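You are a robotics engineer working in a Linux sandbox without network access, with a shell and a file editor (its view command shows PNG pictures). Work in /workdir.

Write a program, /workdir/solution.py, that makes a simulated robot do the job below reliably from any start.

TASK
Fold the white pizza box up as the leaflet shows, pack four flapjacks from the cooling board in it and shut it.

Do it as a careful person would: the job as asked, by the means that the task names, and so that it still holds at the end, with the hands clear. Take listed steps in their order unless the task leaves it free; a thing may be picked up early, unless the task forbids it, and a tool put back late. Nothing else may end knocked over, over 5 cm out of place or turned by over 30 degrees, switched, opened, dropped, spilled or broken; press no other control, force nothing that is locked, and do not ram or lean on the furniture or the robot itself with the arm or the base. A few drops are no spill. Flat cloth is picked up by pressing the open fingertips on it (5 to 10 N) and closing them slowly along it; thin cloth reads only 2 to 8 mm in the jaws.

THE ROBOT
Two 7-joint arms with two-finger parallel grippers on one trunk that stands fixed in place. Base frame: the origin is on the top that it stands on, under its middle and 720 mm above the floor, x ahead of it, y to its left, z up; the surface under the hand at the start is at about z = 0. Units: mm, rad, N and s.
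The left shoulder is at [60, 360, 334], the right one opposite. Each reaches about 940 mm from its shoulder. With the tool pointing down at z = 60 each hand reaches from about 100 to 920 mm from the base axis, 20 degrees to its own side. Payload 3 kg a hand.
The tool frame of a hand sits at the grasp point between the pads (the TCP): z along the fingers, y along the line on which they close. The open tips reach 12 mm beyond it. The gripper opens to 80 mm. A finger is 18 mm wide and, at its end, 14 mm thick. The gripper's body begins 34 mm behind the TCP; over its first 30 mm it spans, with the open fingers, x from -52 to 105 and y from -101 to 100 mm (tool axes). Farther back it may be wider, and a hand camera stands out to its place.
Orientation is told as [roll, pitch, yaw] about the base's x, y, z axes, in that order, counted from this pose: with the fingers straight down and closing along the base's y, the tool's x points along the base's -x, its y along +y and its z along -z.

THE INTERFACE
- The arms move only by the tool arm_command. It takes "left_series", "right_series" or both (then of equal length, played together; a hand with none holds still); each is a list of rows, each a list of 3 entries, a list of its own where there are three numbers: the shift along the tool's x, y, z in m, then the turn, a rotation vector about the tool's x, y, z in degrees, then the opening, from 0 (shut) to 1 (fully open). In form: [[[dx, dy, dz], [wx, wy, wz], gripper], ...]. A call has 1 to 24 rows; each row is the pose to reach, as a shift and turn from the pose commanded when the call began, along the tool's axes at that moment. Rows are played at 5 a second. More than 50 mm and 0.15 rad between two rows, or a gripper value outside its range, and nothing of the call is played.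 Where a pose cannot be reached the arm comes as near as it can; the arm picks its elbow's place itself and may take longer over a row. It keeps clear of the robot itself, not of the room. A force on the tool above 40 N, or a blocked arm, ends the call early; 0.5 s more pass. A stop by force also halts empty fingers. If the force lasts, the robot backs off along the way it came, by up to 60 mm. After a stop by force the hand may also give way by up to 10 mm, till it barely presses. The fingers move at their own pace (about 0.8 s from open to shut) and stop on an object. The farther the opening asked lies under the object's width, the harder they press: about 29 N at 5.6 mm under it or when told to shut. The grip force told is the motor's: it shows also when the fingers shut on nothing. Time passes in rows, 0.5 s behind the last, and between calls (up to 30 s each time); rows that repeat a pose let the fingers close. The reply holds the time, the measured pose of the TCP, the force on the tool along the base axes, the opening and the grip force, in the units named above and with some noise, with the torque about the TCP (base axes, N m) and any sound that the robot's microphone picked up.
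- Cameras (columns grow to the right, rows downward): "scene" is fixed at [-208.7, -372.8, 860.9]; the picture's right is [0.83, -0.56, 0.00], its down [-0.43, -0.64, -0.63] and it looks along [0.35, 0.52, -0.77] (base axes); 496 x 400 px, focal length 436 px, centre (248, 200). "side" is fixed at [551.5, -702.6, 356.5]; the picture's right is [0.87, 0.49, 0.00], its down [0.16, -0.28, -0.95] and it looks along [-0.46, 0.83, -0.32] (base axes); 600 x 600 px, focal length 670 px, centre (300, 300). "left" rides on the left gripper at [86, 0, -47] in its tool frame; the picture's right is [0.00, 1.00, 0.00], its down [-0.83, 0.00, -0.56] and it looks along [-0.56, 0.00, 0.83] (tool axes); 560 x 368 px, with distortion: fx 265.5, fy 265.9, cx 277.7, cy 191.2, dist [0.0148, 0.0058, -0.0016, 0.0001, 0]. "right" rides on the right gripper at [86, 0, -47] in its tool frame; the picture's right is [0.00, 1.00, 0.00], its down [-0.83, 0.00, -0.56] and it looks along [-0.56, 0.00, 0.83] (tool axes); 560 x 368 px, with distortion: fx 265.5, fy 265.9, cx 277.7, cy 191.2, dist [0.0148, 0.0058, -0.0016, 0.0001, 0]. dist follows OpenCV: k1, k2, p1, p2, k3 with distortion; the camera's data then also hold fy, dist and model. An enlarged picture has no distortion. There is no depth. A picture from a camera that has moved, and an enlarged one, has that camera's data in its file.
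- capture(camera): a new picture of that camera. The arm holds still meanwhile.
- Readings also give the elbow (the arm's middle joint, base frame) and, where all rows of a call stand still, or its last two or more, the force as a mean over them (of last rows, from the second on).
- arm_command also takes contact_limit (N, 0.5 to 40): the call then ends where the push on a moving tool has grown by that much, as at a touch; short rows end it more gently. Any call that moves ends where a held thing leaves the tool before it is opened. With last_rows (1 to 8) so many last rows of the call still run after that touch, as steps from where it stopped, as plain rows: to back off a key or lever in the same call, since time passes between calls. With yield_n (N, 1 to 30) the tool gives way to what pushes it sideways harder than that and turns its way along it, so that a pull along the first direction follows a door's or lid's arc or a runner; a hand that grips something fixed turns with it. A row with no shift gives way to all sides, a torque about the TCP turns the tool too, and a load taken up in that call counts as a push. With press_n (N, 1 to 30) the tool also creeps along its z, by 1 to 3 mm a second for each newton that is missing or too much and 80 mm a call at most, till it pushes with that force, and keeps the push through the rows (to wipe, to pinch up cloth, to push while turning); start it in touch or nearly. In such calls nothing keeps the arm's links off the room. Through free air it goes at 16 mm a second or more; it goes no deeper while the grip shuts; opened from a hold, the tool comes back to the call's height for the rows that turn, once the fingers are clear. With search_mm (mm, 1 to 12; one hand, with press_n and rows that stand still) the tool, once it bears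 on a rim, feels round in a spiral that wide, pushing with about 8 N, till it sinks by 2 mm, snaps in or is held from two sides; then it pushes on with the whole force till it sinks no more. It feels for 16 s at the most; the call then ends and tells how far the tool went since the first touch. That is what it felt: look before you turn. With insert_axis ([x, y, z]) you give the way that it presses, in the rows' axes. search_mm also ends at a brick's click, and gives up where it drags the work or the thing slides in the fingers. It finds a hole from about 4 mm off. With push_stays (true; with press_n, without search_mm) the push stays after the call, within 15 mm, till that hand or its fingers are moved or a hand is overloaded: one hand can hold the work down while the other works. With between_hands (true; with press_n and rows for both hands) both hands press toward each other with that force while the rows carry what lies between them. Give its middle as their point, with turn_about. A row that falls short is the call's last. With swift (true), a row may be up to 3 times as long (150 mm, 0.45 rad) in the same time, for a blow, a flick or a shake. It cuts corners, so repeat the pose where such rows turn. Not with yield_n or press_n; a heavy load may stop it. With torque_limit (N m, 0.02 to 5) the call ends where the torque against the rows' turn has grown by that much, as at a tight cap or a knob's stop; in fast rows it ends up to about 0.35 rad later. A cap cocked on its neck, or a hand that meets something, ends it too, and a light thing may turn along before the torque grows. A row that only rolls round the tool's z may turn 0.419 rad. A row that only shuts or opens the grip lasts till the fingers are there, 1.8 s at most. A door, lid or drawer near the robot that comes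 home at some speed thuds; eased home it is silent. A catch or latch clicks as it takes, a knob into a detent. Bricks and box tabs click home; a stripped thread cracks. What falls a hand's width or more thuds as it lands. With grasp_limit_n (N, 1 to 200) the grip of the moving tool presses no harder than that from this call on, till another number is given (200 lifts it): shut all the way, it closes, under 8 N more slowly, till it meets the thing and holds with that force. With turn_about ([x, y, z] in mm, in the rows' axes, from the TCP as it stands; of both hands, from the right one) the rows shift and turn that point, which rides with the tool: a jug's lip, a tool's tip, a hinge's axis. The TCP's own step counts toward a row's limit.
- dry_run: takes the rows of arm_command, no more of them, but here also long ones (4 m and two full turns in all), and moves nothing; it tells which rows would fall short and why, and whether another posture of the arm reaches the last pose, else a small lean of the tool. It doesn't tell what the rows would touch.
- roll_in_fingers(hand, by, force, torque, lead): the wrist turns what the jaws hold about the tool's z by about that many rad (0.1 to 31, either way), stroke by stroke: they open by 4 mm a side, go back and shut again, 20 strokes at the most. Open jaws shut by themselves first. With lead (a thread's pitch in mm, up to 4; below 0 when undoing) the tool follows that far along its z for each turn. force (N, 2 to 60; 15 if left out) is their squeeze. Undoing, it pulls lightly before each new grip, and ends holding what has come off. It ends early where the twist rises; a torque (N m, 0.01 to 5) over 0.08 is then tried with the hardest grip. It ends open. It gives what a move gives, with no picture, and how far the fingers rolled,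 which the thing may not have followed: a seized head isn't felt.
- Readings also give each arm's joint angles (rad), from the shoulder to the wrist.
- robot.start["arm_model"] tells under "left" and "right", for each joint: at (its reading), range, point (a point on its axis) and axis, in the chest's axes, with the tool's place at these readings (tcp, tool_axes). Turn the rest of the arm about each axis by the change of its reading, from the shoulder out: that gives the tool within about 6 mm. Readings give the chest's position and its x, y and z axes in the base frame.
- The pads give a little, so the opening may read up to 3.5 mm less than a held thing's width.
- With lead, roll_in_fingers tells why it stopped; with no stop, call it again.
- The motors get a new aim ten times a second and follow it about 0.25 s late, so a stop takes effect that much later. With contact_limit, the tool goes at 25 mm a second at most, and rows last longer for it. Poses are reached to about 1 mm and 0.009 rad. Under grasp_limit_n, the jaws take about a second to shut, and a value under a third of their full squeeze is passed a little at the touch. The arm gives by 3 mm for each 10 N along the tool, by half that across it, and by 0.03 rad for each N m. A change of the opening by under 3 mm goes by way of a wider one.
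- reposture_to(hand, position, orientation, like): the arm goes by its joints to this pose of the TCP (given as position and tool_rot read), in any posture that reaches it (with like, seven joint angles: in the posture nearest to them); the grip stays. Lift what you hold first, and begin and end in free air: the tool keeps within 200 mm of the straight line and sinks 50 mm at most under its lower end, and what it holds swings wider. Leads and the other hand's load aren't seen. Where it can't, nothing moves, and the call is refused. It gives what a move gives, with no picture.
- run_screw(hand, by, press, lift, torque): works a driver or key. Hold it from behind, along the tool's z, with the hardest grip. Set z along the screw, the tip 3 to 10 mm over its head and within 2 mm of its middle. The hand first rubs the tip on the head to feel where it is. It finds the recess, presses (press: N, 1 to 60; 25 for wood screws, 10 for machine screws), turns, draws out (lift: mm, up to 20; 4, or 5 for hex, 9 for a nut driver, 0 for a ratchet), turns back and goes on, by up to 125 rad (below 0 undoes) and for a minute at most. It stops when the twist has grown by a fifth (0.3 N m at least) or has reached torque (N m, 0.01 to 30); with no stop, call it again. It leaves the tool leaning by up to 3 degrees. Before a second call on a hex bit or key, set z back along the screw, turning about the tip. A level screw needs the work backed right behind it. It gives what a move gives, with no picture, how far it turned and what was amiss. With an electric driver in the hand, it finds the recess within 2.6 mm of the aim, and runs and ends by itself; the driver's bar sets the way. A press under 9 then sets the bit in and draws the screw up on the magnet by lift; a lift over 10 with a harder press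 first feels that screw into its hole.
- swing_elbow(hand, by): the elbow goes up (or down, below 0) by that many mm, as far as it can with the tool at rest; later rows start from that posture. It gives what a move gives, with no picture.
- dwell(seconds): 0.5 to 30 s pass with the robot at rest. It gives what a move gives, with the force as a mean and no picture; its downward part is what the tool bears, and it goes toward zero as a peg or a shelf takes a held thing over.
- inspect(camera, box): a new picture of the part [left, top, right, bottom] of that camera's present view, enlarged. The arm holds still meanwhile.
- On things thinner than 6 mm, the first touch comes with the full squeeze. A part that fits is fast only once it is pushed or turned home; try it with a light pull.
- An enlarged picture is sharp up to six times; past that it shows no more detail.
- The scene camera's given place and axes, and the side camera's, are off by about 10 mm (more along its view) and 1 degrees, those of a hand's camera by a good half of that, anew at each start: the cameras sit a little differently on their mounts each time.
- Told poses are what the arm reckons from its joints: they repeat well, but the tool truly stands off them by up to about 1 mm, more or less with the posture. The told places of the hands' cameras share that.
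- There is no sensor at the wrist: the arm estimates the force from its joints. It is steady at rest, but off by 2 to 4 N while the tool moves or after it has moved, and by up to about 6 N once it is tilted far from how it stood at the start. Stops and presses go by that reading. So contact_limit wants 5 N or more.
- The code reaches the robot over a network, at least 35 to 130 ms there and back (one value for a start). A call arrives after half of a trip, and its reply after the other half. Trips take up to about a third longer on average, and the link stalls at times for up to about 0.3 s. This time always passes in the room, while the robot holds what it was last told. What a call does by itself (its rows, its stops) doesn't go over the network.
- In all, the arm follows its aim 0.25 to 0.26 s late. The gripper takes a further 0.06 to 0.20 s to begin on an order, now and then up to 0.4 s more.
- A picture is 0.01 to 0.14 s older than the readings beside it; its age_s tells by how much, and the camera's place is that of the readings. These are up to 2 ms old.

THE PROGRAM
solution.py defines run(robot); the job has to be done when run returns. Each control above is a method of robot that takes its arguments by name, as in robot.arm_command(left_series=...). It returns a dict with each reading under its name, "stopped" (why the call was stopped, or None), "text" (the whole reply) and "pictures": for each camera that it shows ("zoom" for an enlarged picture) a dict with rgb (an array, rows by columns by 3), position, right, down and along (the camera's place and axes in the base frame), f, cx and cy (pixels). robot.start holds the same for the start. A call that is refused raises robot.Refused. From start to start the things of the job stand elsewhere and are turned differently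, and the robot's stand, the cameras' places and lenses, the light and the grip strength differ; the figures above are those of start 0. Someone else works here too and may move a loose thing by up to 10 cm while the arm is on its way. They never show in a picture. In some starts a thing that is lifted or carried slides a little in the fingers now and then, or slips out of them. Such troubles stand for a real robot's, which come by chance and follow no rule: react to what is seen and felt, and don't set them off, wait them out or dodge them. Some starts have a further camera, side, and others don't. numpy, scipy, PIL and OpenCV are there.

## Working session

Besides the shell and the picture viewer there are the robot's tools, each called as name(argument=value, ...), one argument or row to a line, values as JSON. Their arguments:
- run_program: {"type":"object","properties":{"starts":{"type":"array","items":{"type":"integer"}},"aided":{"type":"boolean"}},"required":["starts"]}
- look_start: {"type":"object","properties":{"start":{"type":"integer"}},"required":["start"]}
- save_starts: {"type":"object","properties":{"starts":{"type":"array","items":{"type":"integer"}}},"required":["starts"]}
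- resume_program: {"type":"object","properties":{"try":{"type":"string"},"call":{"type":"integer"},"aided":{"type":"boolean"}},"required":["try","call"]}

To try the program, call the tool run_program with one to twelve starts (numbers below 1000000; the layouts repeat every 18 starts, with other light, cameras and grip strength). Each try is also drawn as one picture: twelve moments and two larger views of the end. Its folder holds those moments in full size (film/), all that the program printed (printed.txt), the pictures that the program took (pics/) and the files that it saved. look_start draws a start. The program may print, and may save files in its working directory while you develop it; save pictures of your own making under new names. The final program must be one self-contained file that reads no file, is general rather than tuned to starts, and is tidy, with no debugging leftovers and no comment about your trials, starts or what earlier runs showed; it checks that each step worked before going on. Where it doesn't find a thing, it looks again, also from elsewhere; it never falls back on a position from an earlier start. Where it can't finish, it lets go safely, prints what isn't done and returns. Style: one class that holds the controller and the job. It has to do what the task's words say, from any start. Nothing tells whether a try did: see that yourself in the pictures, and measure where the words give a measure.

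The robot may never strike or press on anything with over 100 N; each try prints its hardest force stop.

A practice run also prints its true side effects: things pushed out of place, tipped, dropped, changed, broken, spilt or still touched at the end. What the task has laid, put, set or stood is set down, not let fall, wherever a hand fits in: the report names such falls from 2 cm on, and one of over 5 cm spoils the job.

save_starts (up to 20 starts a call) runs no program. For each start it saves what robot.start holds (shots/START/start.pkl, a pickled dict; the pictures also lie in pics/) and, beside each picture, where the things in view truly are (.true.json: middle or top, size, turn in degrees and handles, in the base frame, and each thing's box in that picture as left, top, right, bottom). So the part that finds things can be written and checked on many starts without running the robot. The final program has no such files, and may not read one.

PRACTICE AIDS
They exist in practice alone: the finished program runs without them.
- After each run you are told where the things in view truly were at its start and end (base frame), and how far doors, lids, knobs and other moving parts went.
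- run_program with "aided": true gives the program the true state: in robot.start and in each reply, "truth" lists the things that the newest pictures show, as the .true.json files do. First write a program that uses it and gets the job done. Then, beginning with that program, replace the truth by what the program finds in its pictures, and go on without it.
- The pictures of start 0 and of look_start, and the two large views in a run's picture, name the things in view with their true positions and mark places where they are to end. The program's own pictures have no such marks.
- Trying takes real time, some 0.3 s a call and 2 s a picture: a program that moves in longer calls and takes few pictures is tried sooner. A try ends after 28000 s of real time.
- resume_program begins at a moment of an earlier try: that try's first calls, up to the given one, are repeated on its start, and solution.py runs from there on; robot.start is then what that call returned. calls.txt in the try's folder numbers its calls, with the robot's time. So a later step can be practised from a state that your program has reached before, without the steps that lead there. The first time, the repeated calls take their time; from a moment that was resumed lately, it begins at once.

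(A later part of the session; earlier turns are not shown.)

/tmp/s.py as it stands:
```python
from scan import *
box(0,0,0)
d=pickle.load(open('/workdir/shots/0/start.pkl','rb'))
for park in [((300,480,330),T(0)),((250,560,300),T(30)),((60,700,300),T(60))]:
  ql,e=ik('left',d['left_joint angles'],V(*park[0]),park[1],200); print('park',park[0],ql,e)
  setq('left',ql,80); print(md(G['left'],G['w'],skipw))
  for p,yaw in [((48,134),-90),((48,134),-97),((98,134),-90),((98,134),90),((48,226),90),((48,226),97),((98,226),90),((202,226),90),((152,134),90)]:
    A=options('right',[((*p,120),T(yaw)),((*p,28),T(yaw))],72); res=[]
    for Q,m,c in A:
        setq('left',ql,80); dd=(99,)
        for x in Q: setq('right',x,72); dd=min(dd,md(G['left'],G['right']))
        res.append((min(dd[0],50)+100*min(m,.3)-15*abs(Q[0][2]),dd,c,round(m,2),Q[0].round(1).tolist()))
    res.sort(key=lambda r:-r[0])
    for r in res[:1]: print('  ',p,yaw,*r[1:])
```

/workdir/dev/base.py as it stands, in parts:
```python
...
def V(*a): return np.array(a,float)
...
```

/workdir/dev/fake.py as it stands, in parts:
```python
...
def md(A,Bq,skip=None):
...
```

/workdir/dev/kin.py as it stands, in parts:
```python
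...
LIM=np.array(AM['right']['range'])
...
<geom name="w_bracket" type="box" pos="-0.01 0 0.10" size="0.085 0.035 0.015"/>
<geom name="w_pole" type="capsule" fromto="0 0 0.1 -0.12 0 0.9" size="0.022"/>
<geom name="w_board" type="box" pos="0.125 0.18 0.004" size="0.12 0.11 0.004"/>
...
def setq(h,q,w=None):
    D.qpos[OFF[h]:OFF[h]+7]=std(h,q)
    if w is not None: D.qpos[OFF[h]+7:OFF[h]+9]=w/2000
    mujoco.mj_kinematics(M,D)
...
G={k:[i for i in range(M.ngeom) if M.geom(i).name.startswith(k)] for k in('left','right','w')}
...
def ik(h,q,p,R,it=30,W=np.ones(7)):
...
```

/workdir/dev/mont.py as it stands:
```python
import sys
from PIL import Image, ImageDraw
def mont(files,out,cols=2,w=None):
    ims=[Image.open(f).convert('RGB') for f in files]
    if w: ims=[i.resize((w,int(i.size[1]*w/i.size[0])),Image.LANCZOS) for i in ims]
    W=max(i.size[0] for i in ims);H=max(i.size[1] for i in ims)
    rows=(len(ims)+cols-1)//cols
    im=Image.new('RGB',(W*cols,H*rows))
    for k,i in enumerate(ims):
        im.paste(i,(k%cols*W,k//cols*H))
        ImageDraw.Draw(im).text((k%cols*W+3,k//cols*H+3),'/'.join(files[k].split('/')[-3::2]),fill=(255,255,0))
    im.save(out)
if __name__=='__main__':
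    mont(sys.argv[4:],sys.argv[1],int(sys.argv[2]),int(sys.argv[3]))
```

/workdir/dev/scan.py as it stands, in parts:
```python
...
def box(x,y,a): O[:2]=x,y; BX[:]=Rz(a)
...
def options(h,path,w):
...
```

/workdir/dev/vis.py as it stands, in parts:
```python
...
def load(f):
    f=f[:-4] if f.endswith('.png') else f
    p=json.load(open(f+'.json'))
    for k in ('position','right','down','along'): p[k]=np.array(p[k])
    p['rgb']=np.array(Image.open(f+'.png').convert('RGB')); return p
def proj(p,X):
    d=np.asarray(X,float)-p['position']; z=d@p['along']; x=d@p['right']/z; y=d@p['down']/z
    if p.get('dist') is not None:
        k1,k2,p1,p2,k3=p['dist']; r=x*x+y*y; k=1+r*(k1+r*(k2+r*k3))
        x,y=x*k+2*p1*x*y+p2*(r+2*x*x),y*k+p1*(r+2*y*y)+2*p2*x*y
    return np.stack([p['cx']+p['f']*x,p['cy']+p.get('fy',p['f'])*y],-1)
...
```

```bash
cd /workdir/dev; cp /tmp/s.py s.py; time python3 s.py; cat base.py | head -60
```

```text
park (300, 480, 330) [-0.4  -0.95 -0.05  2.86 -0.05  1.24 -0.42] 5.861560240610537e-06
(99, '', '')
   (48, 134) -90 (45, 'left_l0', 'right_cam') (-41, 'right_l5b', 'w_pole') 0.53 [1.6, 0.2, -0.0, 2.4, 0.0, 0.5, -3.1]
   (48, 134) -97 (44, 'left_l0', 'right_cam') (-41, 'right_l5b', 'w_pole') 0.62 [1.6, 0.2, -0.0, 2.4, 0.0, 0.5, -3.0]
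   (98, 134) -90 (47, 'left_l0', 'right_cam') (-16, 'right_l5c', 'w_pole') 0.43 [1.5, 0.2, -0.0, 2.4, 0.0, 0.5, -3.2]
   (98, 134) 90 (57, 'left_l2', 'right_l6c') (-16, 'right_l5c', 'w_pole') 0.62 [1.5, 0.2, -0.0, 2.4, 0.0, 0.5, -0.1]
   (48, 226) 90 (-24, 'left_l2', 'right_l6b') (1, 'right_l5b', 'w_pole') 0.95 [1.6, 0.4, -0.0, 2.1, 0.0, 0.6, 0.0]
   (48, 226) 97 (-24, 'left_l2', 'right_l6b') (1, 'right_l5b', 'w_pole') 0.95 [1.6, 0.4, -0.0, 2.1, 0.0, 0.6, -0.1]
   (98, 226) 90 (-34, 'left_l2', 'right_l6b') (32, 'right_hand', 'w_cakes') 0.95 [1.5, 0.4, -0.0, 2.1, -0.0, 0.6, -0.1]
   (202, 226) 90 (26, 'left_l2', 'right_nub') (32, 'right_hand', 'w_cakes') 1.02 [1.1, 0.5, 0.2, 2.0, -0.1, 0.7, -0.1]
   (152, 134) 90 (70, 'left_l2', 'right_l6b') (10, 'right_l5c', 'w_pole') 0.64 [1.4, 0.2, -0.0, 2.4, -0.0, 0.5, -0.2]
park (250, 560, 300) [-0.68 -0.9  -0.13  2.9  -0.11  1.14 -0.19] 0.0005752177738295406
(99, '', '')
   (48, 134) -90 (45, 'left_l0', 'right_cam') (-41, 'right_l5b', 'w_pole') 0.53 [1.6, 0.2, -0.0, 2.4, 0.0, 0.5, -3.1]
   (48, 134) -97 (44, 'left_l0', 'right_cam') (-41, 'right_l5b', 'w_pole') 0.62 [1.6, 0.2, -0.0, 2.4, 0.0, 0.5, -3.0]
   (98, 134) -90 (47, 'left_l0', 'right_cam') (-16, 'right_l5c', 'w_pole') 0.43 [1.5, 0.2, -0.0, 2.4, 0.0, 0.5, -3.2]
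   (98, 134) 90 (67, 'left_l2', 'right_l6c') (-16, 'right_l5c', 'w_pole') 0.62 [1.5, 0.2, -0.0, 2.4, 0.0, 0.5, -0.1]
   (48, 226) 90 (-7, 'left_l2', 'right_l6b') (1, 'right_l5b', 'w_pole') 0.95 [1.6, 0.4, -0.0, 2.1, 0.0, 0.6, 0.0]
   (48, 226) 97 (-7, 'left_l2', 'right_l6b') (1, 'right_l5b', 'w_pole') 0.95 [1.6, 0.4, -0.0, 2.1, 0.0, 0.6, -0.1]
   (98, 226) 90 (-24, 'left_l2', 'right_l6b') (32, 'right_hand', 'w_cakes') 0.95 [1.5, 0.4, -0.0, 2.1, -0.0, 0.6, -0.1]
   (202, 226) 90 (22, 'left_l2', 'right_l6b') (32, 'right_hand', 'w_cakes') 1.02 [1.3, 0.5, -0.0, 2.0, -0.0, 0.7, -0.2]
   (152, 134) 90 (74, 'left_l2', 'right_l6b') (10, 'right_l5c', 'w_pole') 0.64 [1.4, 0.2, -0.0, 2.4, -0.0, 0.5, -0.2]
park (60, 700, 300) [-0.87 -0.78 -0.67  2.72 -0.5   1.14 -0.1 ] 7.611807735170143e-06
(99, '', '')
   (48, 134) -90 (45, 'left_l0', 'right_cam') (-41, 'right_l5b', 'w_pole') 0.53 [1.6, 0.2, -0.0, 2.4, 0.0, 0.5, -3.1]
   (48, 134) -97 (44, 'left_l0', 'right_cam') (-41, 'right_l5b', 'w_pole') 0.62 [1.6, 0.2, -0.0, 2.4, 0.0, 0.5, -3.0]
   (98, 134) -90 (47, 'left_l0', 'right_cam') (-16, 'right_l5c', 'w_pole') 0.43 [1.5, 0.2, -0.0, 2.4, 0.0, 0.5, -3.2]
   (98, 134) 90 (77, 'left_l2', 'right_l6c') (-16, 'right_l5c', 'w_pole') 0.62 [1.5, 0.2, -0.0, 2.4, 0.0, 0.5, -0.1]
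   (48, 226) 90 (-21, 'left_l3', 'right_l6b') (1, 'right_l5b', 'w_pole') 0.95 [1.6, 0.4, -0.0, 2.1, 0.0, 0.6, 0.0]
   (48, 226) 97 (-21, 'left_l3', 'right_l6b') (1, 'right_l5b', 'w_pole') 0.95 [1.6, 0.4, -0.0, 2.1, 0.0, 0.6, -0.1]
   (98, 226) 90 (-14, 'left_l2', 'right_l6b') (32, 'right_hand', 'w_cakes') 0.95 [1.5, 0.4, -0.0, 2.1, -0.0, 0.6, -0.1]
   (202, 226) 90 (21, 'left_l2', 'right_l6b') (32, 'right_hand', 'w_cakes') 1.02 [1.3, 0.5, -0.0, 2.0, -0.0, 0.7, -0.2]
   (152, 134) 90 (80, 'left_l2', 'right_l6c') (10, 'right_l5c', 'w_pole') 0.64 [1.4, 0.2, -0.0, 2.4, -0.0, 0.5, -0.2]
import numpy as np, cv2, pickle, re
from scipy.spatial.transform import Rotation as Rot
R0=np.diag([-1.,1.,-1.])
def rpy2R(r): return Rot.from_euler('xyz',r).as_matrix()@R0
def R2rpy(R): return Rot.from_matrix(R@R0).as_euler('xyz')
def Rz(a): return Rot.from_euler('z',a,degrees=True).as_matrix()
def Ry(a): return Rot.from_euler('y',a,degrees=True).as_matrix()
def Rx(a): return Rot.from_euler('x',a,degrees=True).as_matrix()
def V(*a): return np.array(a,float)
def cs(a): return np.cos(np.radians(a))
def sn(a): return np.sin(np.radians(a))
np.set_printoptions(precision=1,suppress=True,linewidth=200)
STD=re.compile(r'^(clock|(left|right)_(position|tool_rot|ft_force|torque|grip_width|grip_force|joint angles|elbow):|chest|(left|right) joints allow)')
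class B:
    def __init__(s,robot):
        s.r=robot; s.last=robot.start; s.cmd={}; s.g={}; s.n=0; s.hist=[]; s.seen={}
        for h in ('left','right'):
            s.sync(h); s.g[h]=min(1,max(0,s.last[h+'_grip_width']/80))
        s.frame()
    def frame(s):
        T={t['name']:t for t in s.last['truth']}
        t=T['white pizza box']; s.o=V(*t['centre'][:2],0); s.yaw=t['yaw']+90; s.B=Rz(s.yaw)
    def W(s,*p): return s.o+s.B@V(*p)
    def pose(s,h): return np.array(s.last[h+'_position'],float),rpy2R(s.last[h+'_tool_rot'])
    def sync(s,h): s.cmd[h]=s.pose(h)
    def tr(s,r):
        o=[]
        for t in r.get('truth') or []:
            if t['name']=='white pizza box':
                x='BOX(%d,%d,%d y%d t%d)'%(*t['centre'],t['yaw']+90,t['tilt'])
                if s.seen.get('box')!=x: o.append(x)
                s.seen['box']=x
            elif 'now' in t:
                k=''.join(w[0] for w in t['name'][16:].split())
                if abs(s.seen.get(k,0)-t['now'])>0.6: o.append('%s=%g'%(k,t['now'])); s.seen[k]=t['now']
        return ' '.join(sorted(o))
    def log(s,tag=''):
        r=s.last; s.n+=1
        s.hist.append({k:v for k,v in r.items() if k!='pictures'}); pickle.dump(s.hist,open('hist.pkl','wb'))
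        hs=[h for h in ('left','right') if tag.startswith(h)] or ('left','right')
        x=' / '.join(l for l in r['text'].split('\n') if not STD.match(l) and 'stops so far' not in l and 'mean force' not in l and 'still pressing' not in l)
        x=re.sub(r'stopped in row (\d+) .*as much as was asked.*?tool got',r'TOUCH\1',x).replace('out of reach, approached as far as the arm can','OOR')
        print(s.n,tag,'t=%.0f'%r['clock'],*['%s F%s w%.1f'%(s.B.T@(V(*r[h+'_position'])-s.o),s.B.T@V(*r.get(h+'_mean force',r[h+'_ft_force'])),r[h+'_grip_width']) for h in hs],s.tr(r),'|',x)
    def seg(s,a,b,step=40,rstep=0.13,n=1):
        p0,Ra=a; p,R=b
        rv=Rot.from_matrix(Ra.T@R).as_rotvec()
        n=max(n,int(np.ceil(max(np.linalg.norm(p-p0)/step,np.linalg.norm(rv)/rstep))))
        return [(p0+(p-p0)*k/n,Ra@Rot.from_rotvec(rv*k/n).as_matrix()) for k in range(1,n+1)]
    def move(s,h,p=None,R=None,g=None,step=40,rstep=0.13,n=1,**kw):
        p0,Ra=s.cmd[h]
        p=p0 if p is None else np.array(p,float); R=Ra if R is None else R
        if g is not None: s.g[h]=g
        return s.play(h,s.seg(s.cmd[h],(p,R),step,rstep,n),**kw)
    def play(s,h,P,tag='',**kw):
        for i in range(0,len(P),24):
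            p0,Ra=s.cmd[h]
            rows=[[(Ra.T@(q[0]-p0)/1000).tolist(),np.degrees(Rot.from_matrix(Ra.T@q[1]).as_rotvec()).tolist(),float(q[2] if len(q)>2 else s.g[h])] for q in P[i:i+24]]
            s.last=s.r.arm_command(**{h+'_series':rows},**kw)
            s.cmd[h]=P[i:i+24][-1][:2]; s.g[h]=rows[-1][2]
            s.log(h+' '+tag)
real	0m10.127s
user	0m10.116s
sys	0m0.112s
```

```bash
cd /workdir; ls runs | tail -8; ls runs/049_start14 runs/049_start14/film runs/049_start14/pics
```

```text
042_start14
043_start14
044_start14
045_start14
046_start14
047_start14
048_start14
049_start14
runs/049_start14:
calls.txt
film
film.png
hist.pkl
pics
printed.txt
solution.py

runs/049_start14/film:
00_319s.png
01_319s.png
02_338s.png
03_338s.png
04_358s.png
05_358s.png
06_379s.png
07_379s.png
08_400s.png
09_400s.png
10_405s.png
11_405s.png

runs/049_start14/pics:
214_zoom.json
214_zoom.png
```

```bash
cd /workdir; python3 - <<'E'
import json,glob,pickle
for s in range(18):
    d=pickle.load(open(f'shots/{s}/start.pkl','rb'))
    f=sorted(glob.glob(f'shots/{s}/pics/*.true.json'))
    seen={}
    for x in f:
        T=json.load(open(x))
        T=T if isinstance(T,list) else T.get('things',T)
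        for t in T:
            if 'pizza' not in t['name']: seen[(t['name'],tuple(round(c) for c in t.get('centre',t.get('top'))))]=round(t['yaw'])
    print(s,list(d['pictures']),[(k[0][:5],k[1][:2],v) for k,v in sorted(seen.items())])
E
ls shots/0/pics; python3 dev/mont.py /tmp/a.png 3 0 shots/0/pics/000_side.png shots/0/pics/000_scene.png runs/049_start14/film/10_405s.png runs/049_start14/film/11_405s.png
```

```text
0 ['scene', 'right', 'left', 'side'] [('cooli', (150, 180), -90), ('flapj', (98, 134), -87), ('flapj', (98, 226), -84), ('flapj', (202, 134), -83), ('flapj', (202, 226), -91), ('leafl', (471, 299), -87)]
000_left.json
000_left.png
000_left.true.json
000_right.json
000_right.png
000_right.true.json
000_scene.json
000_scene.png
000_scene.true.json
000_side.json
000_side.png
000_side.true.jsonTraceback (most recent call last):
  File "<stdin>", line 10, in <module>
KeyError: 'yaw'
```

View /tmp/a.png

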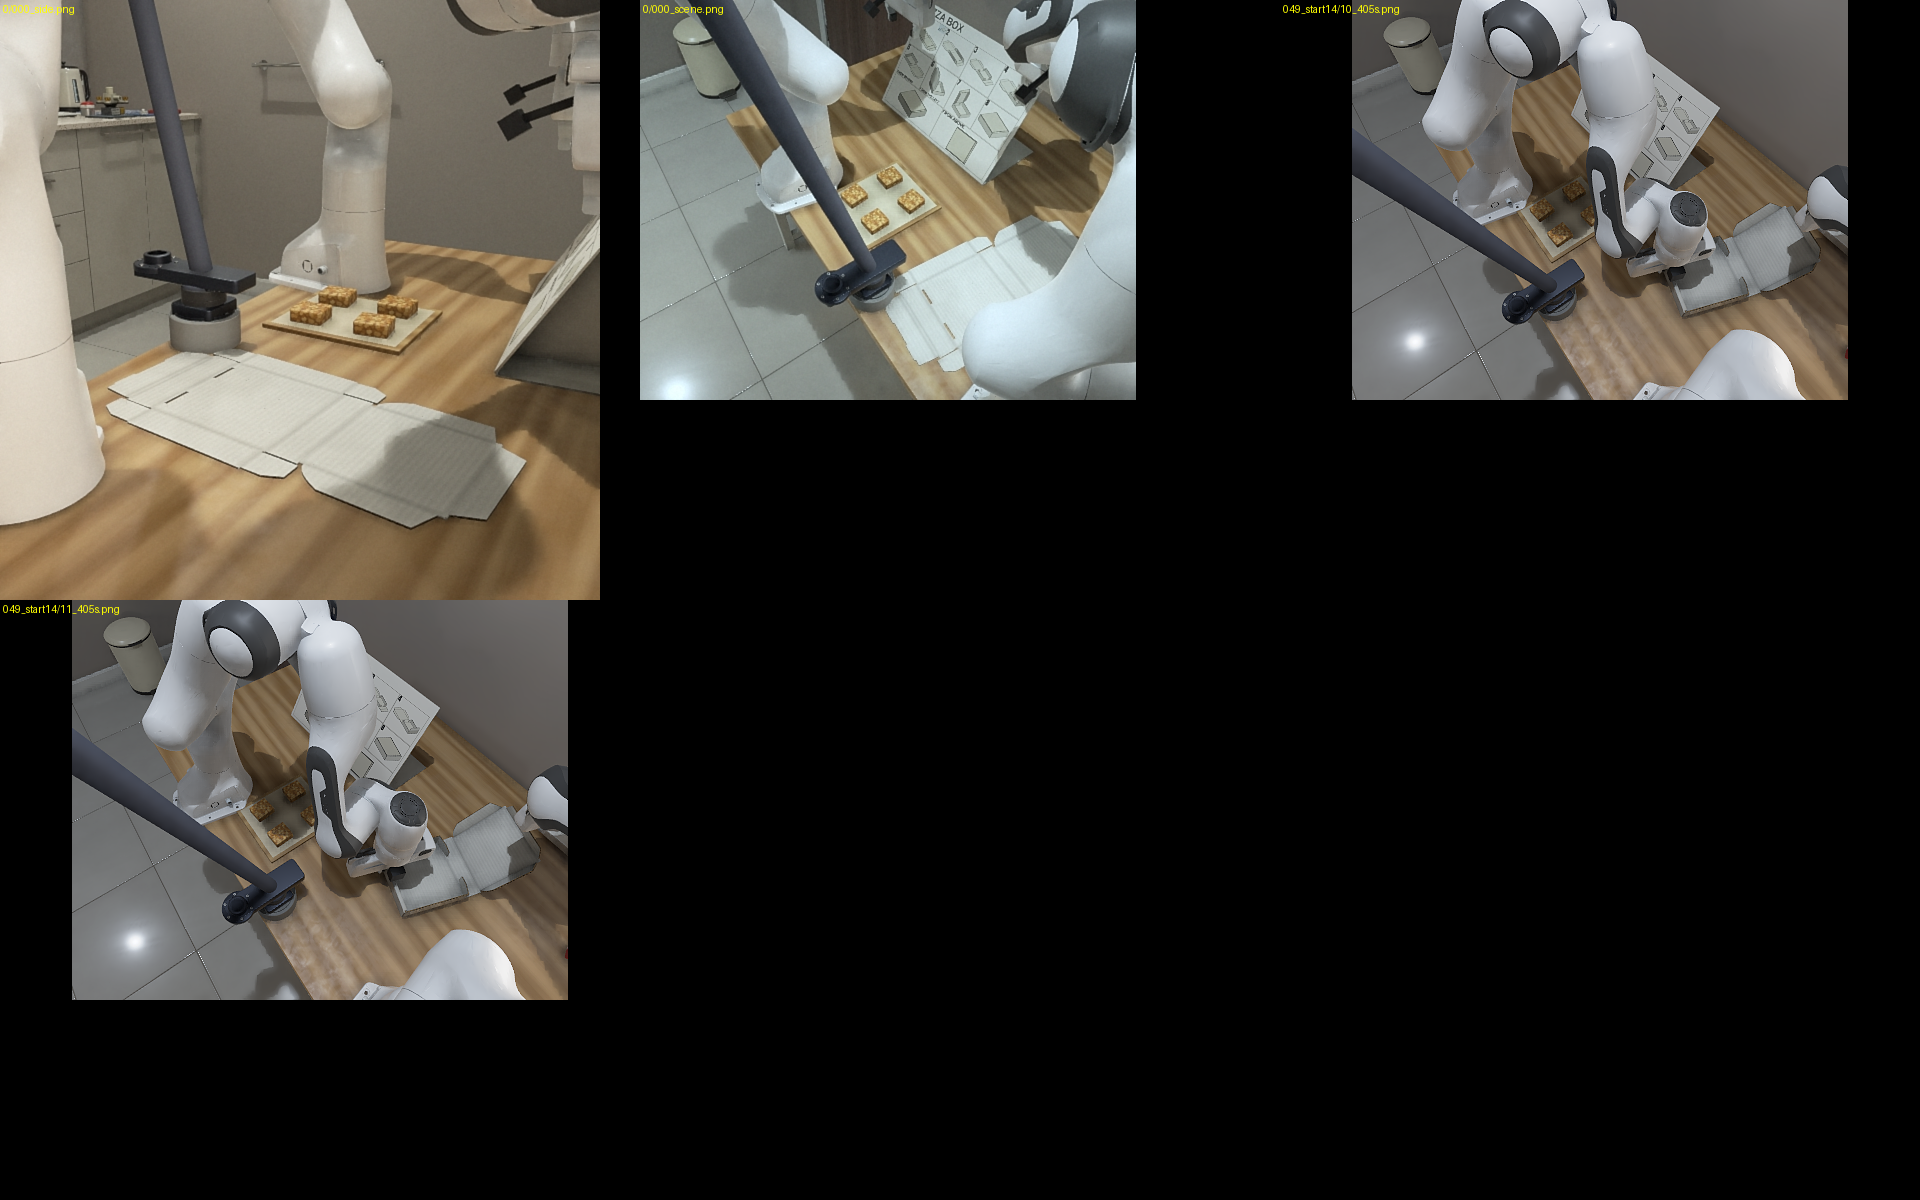

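```bash
cd /workdir/dev; cat > /tmp/p.py <<'E'
import sys; sys.path.insert(0,'/workdir/dev')
from vis import *
import glob,pickle
ims=[]
for s,c in [(0,'side'),(0,'scene'),(14,'scene'),(1,'scene'),(2,'scene'),(3,'scene'),(5,'scene'),(6,'scene')]:
    p=load(f'/workdir/shots/{s}/pics/000_{c}'); im=p['rgb'].copy()
    for z in range(100,901,100):
        u=proj(p,[-120*(z-100)/800,0,z]); cv2.circle(im,tuple(int(a) for a in u),3,(255,0,0),-1)
    ims.append(cv2.resize(im,(496,400))); print(s,c,p['position'])
Image.fromarray(np.vstack([np.hstack(ims[:4]),np.hstack(ims[4:])])).save('/tmp/a.png')
for s in range(18):
    d=pickle.load(open(f'/workdir/shots/{s}/start.pkl','rb'))
    seen={}
    for x in sorted(glob.glob(f'/workdir/shots/{s}/pics/*.true.json')):
        T=json.load(open(x))
        for t in T:
            if 'pizza' not in t['name'] and 'flap' not in t['name']: seen[(t['name'],tuple(round(c) for c in t.get('centre',t.get('top',[0,0]))))]=round(t.get('yaw',0))
    print(s,'side' in d['pictures'],[(k[0][:7],k[1][:2],v) for k,v in sorted(seen.items())])
E
python3 /tmp/p.py; python3 -c "
from kin import *; print(np.round(LIM,2).tolist())"
```

```text
0 side [ 551.5 -702.6  356.5]
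0 scene [-208.7 -372.8  860.9]
14 scene [ -69.4 -291.9  893.4]
1 scene [ 589.7 -763.4  932.8]
2 scene [-162.9 -298.4  864.2]
3 scene [-143.7 -359.7  841.2]
5 scene [ 576.  -518.6  708. ]
6 scene [-297.6 -282.1  802.8]
[[-2.86, 2.86], [-1.73, 1.73], [-2.86, 2.86], [0.1, 3.04], [-2.86, 2.86], [-0.58, 3.12], [-3.65, 2.08]]Traceback (most recent call last):
  File "/tmp/p.py", line 17, in <module>
    if 'pizza' not in t['name'] and 'flap' not in t['name']: seen[(t['name'],tuple(round(c) for c in t.get('centre',t.get('top',[0,0]))))]=round(t.get('yaw',0))
                      ~^^^^^^^^
TypeError: string indices must be integers, not 'str'
```

View /tmp/a.png

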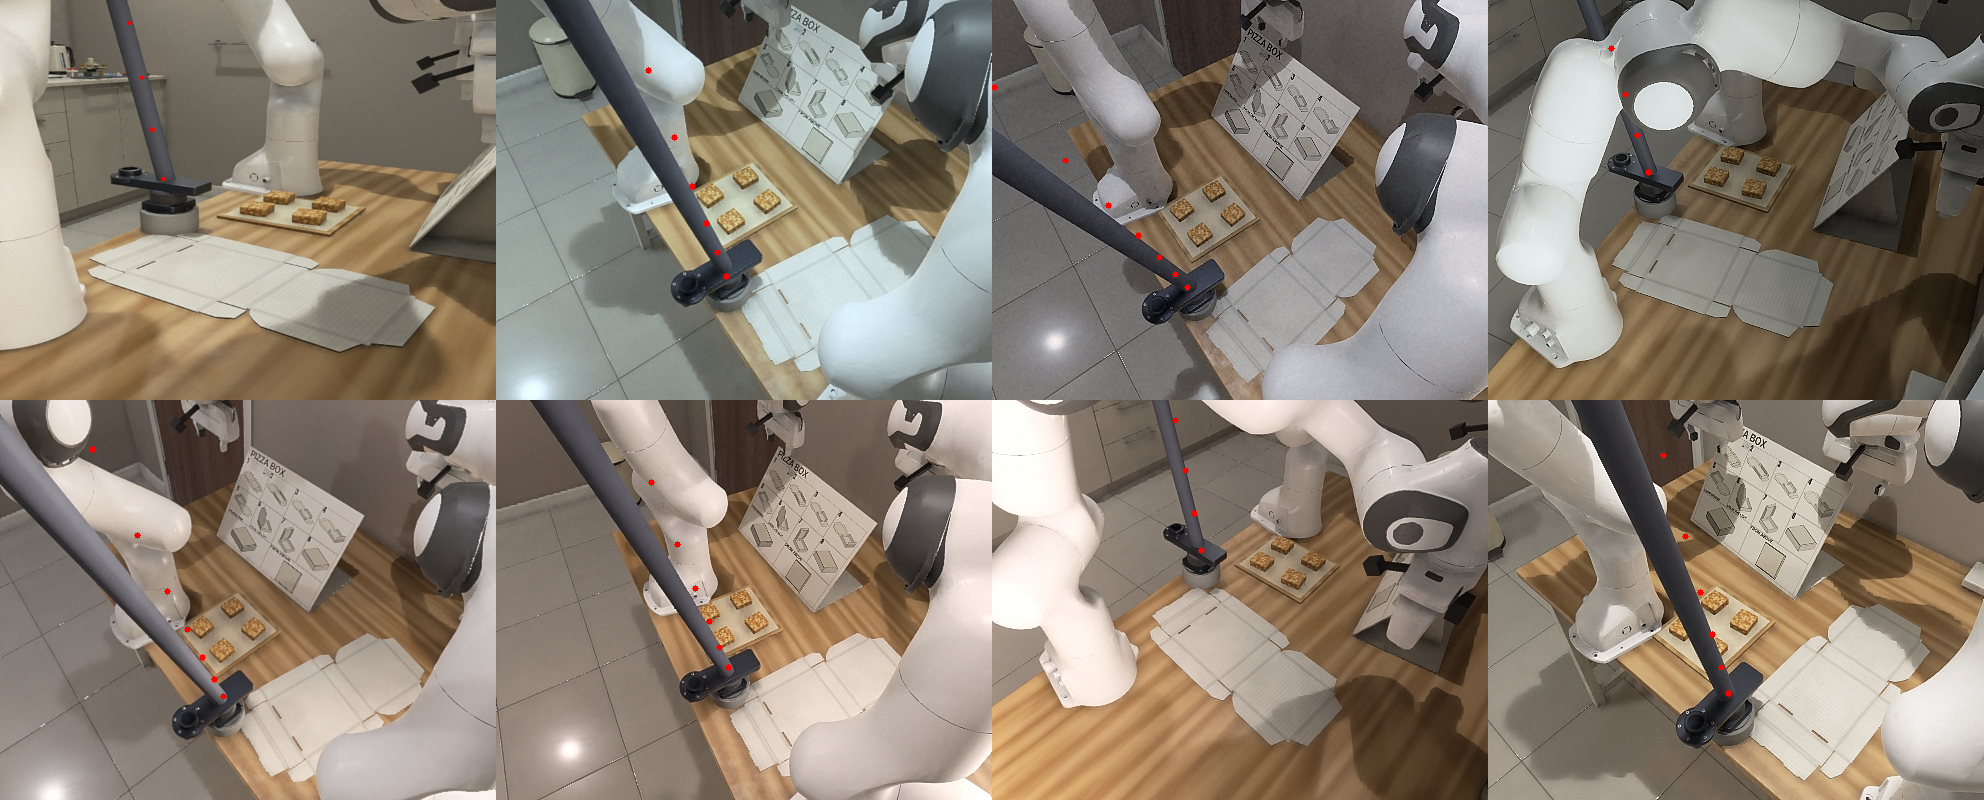

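```bash
cd /workdir/dev; cat > /tmp/p.py <<'E'
import sys; sys.path.insert(0,'/workdir/dev')
from vis import *
from scipy.optimize import least_squares
O=[(0,229,268),(0,66,0),(14,195,288),(14,0,147),(2,222,295),(2,0,55),(5,209,148),(5,171,0),(6,241,292),(6,109,0),(1,161,170),(1,98,0)]
P={s:load(f'/workdir/shots/{s}/pics/000_scene') for s,_,_ in O}
def res(x):
    r=[]
    for s,u,v in O:
        a=proj(P[s],[x[0],x[1],110]); b=proj(P[s],[x[2],x[3],500]); d=(b-a)/np.linalg.norm(b-a); e=np.array([u,v])-a; r.append(d[0]*e[1]-d[1]*e[0])
    return r
s=least_squares(res,[0,0,-60,0]); print(s.x,s.fun.round(1))
E
python3 /tmp/p.py; cat ../tools_truth.py | head -30; head -c 600 ../shots/0/pics/000_scene.true.json
```

```text
[  1.9927535   -1.39431609 -91.4752631    0.21593245] [  1.1   0.8  -2.7   9.3  -1.6 -11.8  -0.9   0.1  -1.3   5.5   0.2   1.6]
import json,glob,pickle,sys
def truth(s):
    T={}; fl=[]
    for f in glob.glob(f'shots/{s}/pics/*.true.json'):
        for t in json.load(open(f))['things']:
            if t['name']=='flapjack':
                if not any(abs(t['centre'][0]-u['centre'][0])+abs(t['centre'][1]-u['centre'][1])<3 for u in fl): fl.append(t)
            else: T[t['name']]=t
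    return T,fl
if __name__=='__main__':
  for s in range(18):
    T,fl=truth(s)
    d=pickle.load(open(f'shots/{s}/start.pkl','rb'))
    print(s,list(d['pictures']),d['left_position'],d['right_position'],d['chest position'], d['arm_model']['left']['point'][0])
    for n in T:
        if 'size' in T[n]: print('   ',n,T[n].get('centre',T[n].get('top')),T[n]['size'],T[n]['yaw'])
    print('   ',[(f['centre'],f['size'],f['yaw']) for f in fl])
    print('   ',[n[16:] for n in T if 'size' not in T[n]])
{"time_s": 0.0, "things": [{"name": "white pizza box", "centre": [159.0, -129.0, 2.0], "size": [153.0, 163.0, 3.0], "yaw": -95.0, "tilt": 0, "foot_top_z": [0.0, 3.0], "box": [276, 253, 375, 348]}, {"name": "flapjack", "centre": [98.0, 226.0, 19.0], "size": [46.0, 52.0, 21.0], "yaw": -84.0, "tilt": 0, "foot_top_z": [8.0, 29.0], "box": [200, 183, 228, 209]}, {"name": "white pizza box inside", "top": [160.0, -129.0, 3.0], "size": [126.0, 126.0], "yaw": -95.0}, {"name": "flapjack", "centre": [98.0, 134.0, 19.0], "size": [46.0, 52.0, 21.0], "yaw": -87.0, "tilt": 0, "foot_top_z": [8.0, 29.0], "box":
```

```bash
cd /workdir/dev; sed -i 's/fromto="0 0 0.1 -0.12 0 0.9"/fromto="0.004 0 0.1 -0.183 0 0.9"/' kin.py; cat > s.py <<'E'
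from scan import *
box(0,0,0)
for q0 in [(-1.5,0.1,1.5,2.5,0,.6,0),(-1.5,0.4,1.5,2.5,0,.6,0),(-1.3,0.5,1.3,2.3,0,.6,0)]:
  ql,e=ik('left',q0,V(330,480,360),T(0),200); setq('left',ql,80); print('park',ql,e,md(G['left'],G['w'],skipw))
for p in [(48,134),(98,134),(48,226),(98,226),(152,226),(202,226),(152,134),(202,134)]:
  for yaw in (90,-90,180,0):
    A=options('right',[((*p,90),T(yaw)),((*p,28),T(yaw))],72); res=[]
    for Q,m,c in A:
        setq('left',ql,80); dd=(99,)
        for x in Q: setq('right',x,72); dd=min(dd,md(G['left'],G['right']))
        res.append((min(dd[0],c[0],40)+100*min(m,.3)-3*abs(Q[0][2]),dd,c,round(m,2),Q[0].round(1).tolist()))
    res.sort(key=lambda r:-r[0])
    for r in res[:1]: print('  ',p,yaw,*r[1:])
E
python3 s.py
```

```text
park [-2.71  1.1   2.48  2.69 -0.58  1.48  0.16] 3.2341159932730234e-05 (99, '', '')
park [-2.78  1.06  2.53  2.69 -0.53  1.44  0.11] 7.333222492319274e-05 (99, '', '')
park [-2.8   1.05  2.54  2.7  -0.51  1.43  0.09] 1.302558539959444e-05 (99, '', '')
   (48, 134) 90 (56, 'left_l2', 'right_l6b') (-7, 'right_cam', 'w_bracket') 0.69 [0.5, 0.6, 1.0, 2.4, -0.9, 0.6, 0.6]
   (48, 134) -90 (45, 'left_l0', 'right_cam') (6, 'right_l5c', 'w_pole') 0.37 [0.2, 1.3, 1.4, 2.3, -1.5, 1.3, -2.3]
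   (48, 134) 180 (50, 'left_l0', 'right_hand') (-8, 'right_hand', 'w_foot') 0.69 [0.5, 0.6, 1.0, 2.4, -0.9, 0.6, -0.9]
   (48, 134) 0 (50, 'left_l0', 'right_hand') (-29, 'right_l5b', 'w_pole') 0.48 [1.6, 0.3, -0.0, 2.4, -0.0, 0.4, 1.6]
   (98, 134) 90 (67, 'left_l2', 'right_l6b') (9, 'right_cam', 'w_bracket') 0.66 [0.6, 0.5, 0.8, 2.4, -0.7, 0.5, 0.4]
   (98, 134) -90 (47, 'left_l0', 'right_cam') (32, 'right_hand', 'w_cakes') 0.72 [0.2, 0.8, 1.2, 2.3, -1.2, 0.9, -2.5]
   (98, 134) 180 (51, 'left_l0', 'right_hand') (-1, 'right_hand', 'w_bracket') 0.63 [1.9, 0.3, -0.4, 2.4, 0.3, 0.5, -1.9]
   (98, 134) 0 (51, 'left_l0', 'right_hand') (-1, 'right_hand', 'w_bracket') 0.63 [1.9, 0.3, -0.4, 2.4, 0.3, 0.5, 1.3]
   (48, 226) 90 (-35, 'left_l2', 'right_l6b') (22, 'right_l5b', 'w_pole') 0.95 [1.6, 0.5, -0.0, 2.1, 0.0, 0.6, 0.0]
   (48, 226) -90 (-47, 'left_l0', 'right_cam') (22, 'right_l5b', 'w_pole') 0.53 [1.6, 0.5, -0.0, 2.1, 0.0, 0.6, -3.1]
   (48, 226) 180 (-42, 'left_l0', 'right_hand') (22, 'right_l5b', 'w_pole') 0.95 [1.6, 0.5, -0.0, 2.1, 0.0, 0.6, -1.6]
   (48, 226) 0 (-42, 'left_l0', 'right_hand') (22, 'right_l5b', 'w_pole') 0.49 [1.6, 0.5, -0.0, 2.1, 0.0, 0.6, 1.6]
   (98, 226) 90 (-12, 'left_l2', 'right_l6b') (32, 'right_hand', 'w_cakes') 0.96 [1.5, 0.5, -0.0, 2.1, 0.0, 0.6, -0.1]
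   (98, 226) -90 (-38, 'left_l0', 'right_cam') (32, 'right_hand', 'w_cakes') 0.44 [1.5, 0.5, -0.0, 2.1, 0.0, 0.6, -3.2]
   (98, 226) 180 (-38, 'left_l0', 'right_hand') (32, 'right_hand', 'w_cakes') 0.96 [1.5, 0.5, -0.0, 2.1, 0.0, 0.6, -1.6]
   (98, 226) 0 (-38, 'left_l0', 'right_hand') (32, 'right_hand', 'w_cakes') 0.57 [1.5, 0.5, -0.0, 2.1, -0.0, 0.6, 1.5]
   (152, 226) 90 (30, 'left_l2', 'right_l6b') (32, 'right_hand', 'w_cakes') 0.98 [1.4, 0.5, -0.0, 2.1, -0.0, 0.6, -0.2]
   (152, 226) -90 (8, 'left_l0', 'right_cam') (40, 'right_bbox', 'w_cakes') 0.35 [1.4, 0.5, -0.0, 2.1, -0.0, 0.6, -3.3]
   (152, 226) 180 (0, 'left_l0', 'right_hand') (32, 'right_hand', 'w_cakes') 0.98 [1.4, 0.5, -0.0, 2.1, 0.0, 0.6, -1.7]
   (152, 226) 0 (0, 'left_l0', 'right_hand') (32, 'right_hand', 'w_cakes') 0.66 [1.4, 0.5, -0.0, 2.1, 0.0, 0.6, 1.4]
   (202, 226) 90 (41, 'left_l0', 'right_hand') (32, 'right_hand', 'w_cakes') 1.02 [1.1, 0.5, 0.2, 2.0, -0.2, 0.6, -0.1]
   (202, 226) -90 (41, 'left_l0', 'right_hand') (32, 'right_hand', 'w_cakes') 0.39 [1.1, 0.5, 0.2, 2.0, -0.2, 0.6, -3.3]
   (202, 226) 180 (43, 'left_l2', 'right_l5c') (32, 'right_hand', 'w_cakes') 1.02 [1.1, 0.5, 0.2, 2.0, -0.2, 0.6, -1.7]
   (202, 226) 0 (43, 'left_l2', 'right_l5c') (32, 'right_hand', 'w_cakes') 0.6 [1.1, 0.5, 0.2, 2.0, -0.2, 0.6, 1.5]
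   (152, 134) 90 (93, 'left_l2', 'right_l6b') (32, 'right_hand', 'w_cakes') 0.66 [1.0, 0.3, 0.4, 2.4, -0.3, 0.5, 0.0]
   (152, 134) -90 (68, 'left_l0', 'right_cam') (40, 'right_bbox', 'w_cakes') 0.72 [0.3, 0.6, 1.0, 2.3, -0.9, 0.7, -2.7]
   (152, 134) 180 (68, 'left_l0', 'right_hand') (40, 'right_bbox', 'w_cakes') 0.67 [0.7, 0.4, 0.6, 2.4, -0.5, 0.5, -1.4]
   (152, 134) 0 (68, 'left_l0', 'right_hand') (32, 'right_hand', 'w_cakes') 0.38 [1.0, 0.3, 0.4, 2.4, -0.3, 0.5, 1.6]
   (202, 134) 90 (99,) (40, 'right_bbox', 'w_cakes') 0.34 [-0.1, 1.3, 1.4, 2.2, -1.5, 1.3, 0.6]
   (202, 134) -90 (99,) (40, 'right_bbox', 'w_cakes') 0.76 [0.2, 0.6, 1.0, 2.3, -0.9, 0.7, -2.8]
   (202, 134) 180 (97, 'left_l0', 'right_hand') (40, 'right_bbox', 'w_cakes') 0.69 [1.3, 0.3, -0.0, 2.3, -0.0, 0.5, -1.9]
   (202, 134) 0 (97, 'left_l0', 'right_hand') (32, 'right_hand', 'w_cakes') 0.69 [1.3, 0.3, -0.0, 2.3, -0.0, 0.5, 1.3]
```

```bash
cd /workdir/dev; cat > s.py <<'E'
from scan import *
box(0,0,0)
W=np.ones(7); W[0]=0
for p,q0 in [((430,480,380),(-1.57,0.1,1.5,2.5,0,.6,0)),((400,560,380),(-1.57,0.1,1.5,2.5,0,.6,0)),((250,700,350),(-1.57,0.1,.5,2.5,0,.6,0)),((460,520,400),(-1.57,0.1,1.5,2.5,0,.6,0))]:
  ql,e=ik('left',q0,V(*p),T(0),200,W); setq('left',ql,80); print('park',p,ql,e,md(G['left'],G['w'],skipw))
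for p,yaws in [((48,134),[(90,-15),(90,-25),(-90,0),(-90,10),(-90,20)]),((98,134),[(90,0),(90,-10),(90,-20),(-90,0)]),((48,226),[(90,0),(90,10),(90,15)]),((98,226),[(90,0),(90,10)]),((152,226),[(90,0)]),((202,226),[(90,0)])]:
  for yaw in yaws:
    A=options('right',[((*p,80),T(*yaw)),((*p,24),T(*yaw))],72); res=[]
    for Q,m,c in A:
        setq('left',ql,80); dd=(99,)
        for x in Q: setq('right',x,72); dd=min(dd,md(G['left'],G['right']))
        res.append((min(dd[0],c[0],40)+100*min(m,.3)-3*abs(Q[0][2]),dd,c,round(m,2),Q[0].round(1).tolist()))
    res.sort(key=lambda r:-r[0])
    for r in res[:2]: print('  ',p,yaw,*r[1:])
E
python3 s.py
```

```text
park (430, 480, 380) [-1.57 -1.04  0.93  2.4   0.76  1.55 -1.  ] 0.008427927070415685 (99, '', '')
park (400, 560, 380) [-1.57 -0.81  0.83  2.41  0.58  1.38 -1.04] 0.007961676223672208 (99, '', '')
park (250, 700, 350) [-1.57 -0.56  0.46  2.52  0.26  1.15 -1.28] 0.0003522677198618312 (99, '', '')
park (460, 520, 400) [-1.57 -0.77  0.93  2.27  0.6   1.43 -0.9 ] 0.00028923444600634056 (99, '', '')
   (48, 134) (90, -15) (11, 'left_l3', 'right_l6b') (12, 'right_l5b', 'w_pole') 0.82 [1.4, 0.4, 0.2, 2.2, -0.1, 0.8, 0.1]
   (48, 134) (90, -15) (11, 'left_l3', 'right_l6b') (12, 'right_l5c', 'w_pole') 0.87 [0.6, 0.7, 1.0, 2.2, -0.7, 1.0, 0.5]
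   (48, 134) (90, -25) (5, 'left_l1', 'right_l6b') (10, 'right_bbox', 'w_cakes') 0.97 [1.6, 0.5, -0.0, 2.1, 0.0, 1.0, 0.0]
   (48, 134) (90, -25) (5, 'left_l1', 'right_l6b') (10, 'right_bbox', 'w_cakes') 0.97 [1.8, 0.5, -0.2, 2.1, 0.1, 1.0, -0.1]
   (48, 134) (-90, 0) (45, 'left_l0', 'right_cam') (5, 'right_l5c', 'w_pole') 0.3 [0.2, 1.4, 1.4, 2.3, -1.5, 1.3, -2.3]
   (48, 134) (-90, 0) (45, 'left_l0', 'right_cam') (2, 'right_l5c', 'w_pole') 0.73 [0.3, 0.9, 1.2, 2.3, -1.2, 0.9, -2.3]
   (48, 134) (-90, 10) (21, 'left_l3', 'right_l6b') (21, 'right_l5c', 'w_pole') 0.31 [0.3, 1.4, 1.4, 2.2, -1.4, 1.4, -2.3]
   (48, 134) (-90, 10) (21, 'left_l3', 'right_l6b') (14, 'right_l5c', 'w_pole') 0.7 [0.4, 0.9, 1.2, 2.2, -1.1, 1.1, -2.4]
   (48, 134) (-90, 20) (11, 'left_l3', 'right_l6b') (8, 'right_cam', 'w_cakes') 0.52 [1.6, 0.4, -0.0, 2.1, 0.0, 0.9, -3.1]
   (48, 134) (-90, 20) (11, 'left_l3', 'right_l6b') (8, 'right_cam', 'w_cakes') 0.6 [1.4, 0.4, 0.2, 2.1, -0.1, 0.9, -3.0]
   (98, 134) (90, 0) (52, 'left_l3', 'right_l6b') (9, 'right_cam', 'w_bracket') 0.65 [0.8, 0.4, 0.6, 2.4, -0.5, 0.5, 0.3]
   (98, 134) (90, 0) (52, 'left_l3', 'right_l6b') (9, 'right_cam', 'w_bracket') 0.68 [0.6, 0.5, 0.8, 2.4, -0.7, 0.5, 0.4]
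   (98, 134) (90, -10) (25, 'left_l3', 'right_l6b') (11, 'right_cam', 'w_bracket') 0.76 [1.5, 0.4, -0.0, 2.3, -0.0, 0.7, -0.1]
   (98, 134) (90, -10) (25, 'left_l3', 'right_l6b') (11, 'right_cam', 'w_bracket') 0.76 [1.7, 0.4, -0.2, 2.3, 0.1, 0.7, -0.1]
   (98, 134) (90, -20) (12, 'left_l3', 'right_l6b') (16, 'right_bbox', 'w_cakes') 0.9 [1.5, 0.4, -0.0, 2.1, -0.0, 0.9, -0.0]
   (98, 134) (90, -20) (12, 'left_l3', 'right_l6b') (16, 'right_bbox', 'w_cakes') 0.9 [1.7, 0.4, -0.2, 2.1, 0.1, 0.9, -0.1]
   (98, 134) (-90, 0) (47, 'left_l0', 'right_cam') (28, 'right_hand', 'w_cakes') 0.7 [0.4, 0.6, 1.0, 2.3, -1.0, 0.7, -2.6]
   (98, 134) (-90, 0) (47, 'left_l0', 'right_cam') (28, 'right_hand', 'w_cakes') 0.73 [0.2, 0.9, 1.2, 2.3, -1.2, 0.9, -2.4]
   (48, 226) (90, 0) (-17, 'left_l3', 'right_l6b') (22, 'right_l5b', 'w_pole') 0.96 [1.6, 0.5, -0.0, 2.1, 0.0, 0.6, 0.0]
   (48, 226) (90, 0) (-17, 'left_l3', 'right_l6b') (28, 'right_hand', 'w_cakes') 0.96 [1.4, 0.5, 0.2, 2.1, -0.2, 0.6, 0.1]
   (48, 226) (90, 10) (15, 'left_l0', 'right_bbox') (21, 'right_l5c', 'w_pole') 0.89 [0.9, 0.6, 0.6, 2.1, -0.8, 0.4, 0.6]
   (48, 226) (90, 10) (15, 'left_l0', 'right_bbox') (25, 'right_hand', 'w_cakes') 0.92 [0.7, 0.7, 0.8, 2.1, -1.0, 0.5, 0.7]
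   (48, 226) (90, 15) (20, 'left_l0', 'right_bbox') (16, 'right_cam', 'w_cakes') 0.84 [0.9, 0.6, 0.6, 2.2, -1.0, 0.3, 0.7]
   (48, 226) (90, 15) (20, 'left_l0', 'right_bbox') (16, 'right_cam', 'w_cakes') 0.89 [0.7, 0.7, 0.8, 2.1, -1.2, 0.5, 0.8]
   (98, 226) (90, 0) (-11, 'left_l3', 'right_l6b') (28, 'right_hand', 'w_cakes') 0.96 [1.5, 0.5, -0.0, 2.1, -0.0, 0.6, -0.1]
   (98, 226) (90, 0) (-11, 'left_l3', 'right_l6b') (28, 'right_hand', 'w_cakes') 0.97 [1.3, 0.5, 0.2, 2.1, -0.2, 0.6, 0.1]
   (98, 226) (90, 10) (17, 'left_l0', 'right_bbox') (25, 'right_hand', 'w_cakes') 0.76 [1.5, 0.5, -0.0, 2.2, 0.0, 0.3, -0.1]
   (98, 226) (90, 10) (17, 'left_l0', 'right_bbox') (25, 'right_hand', 'w_cakes') 0.79 [1.7, 0.5, -0.2, 2.2, 0.3, 0.3, -0.3]
   (152, 226) (90, 0) (19, 'left_l3', 'right_l6b') (28, 'right_hand', 'w_cakes') 0.99 [1.4, 0.5, -0.0, 2.1, 0.0, 0.6, -0.2]
   (152, 226) (90, 0) (19, 'left_l3', 'right_l6b') (28, 'right_hand', 'w_cakes') 0.99 [1.6, 0.5, -0.2, 2.0, 0.2, 0.6, -0.3]
   (202, 226) (90, 0) (33, 'left_l4', 'right_l5a') (28, 'right_hand', 'w_cakes') 1.02 [1.3, 0.5, -0.0, 2.0, -0.0, 0.6, -0.2]
   (202, 226) (90, 0) (33, 'left_l4', 'right_l5a') (28, 'right_hand', 'w_cakes') 1.03 [1.5, 0.6, -0.2, 2.0, 0.2, 0.6, -0.4]
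```

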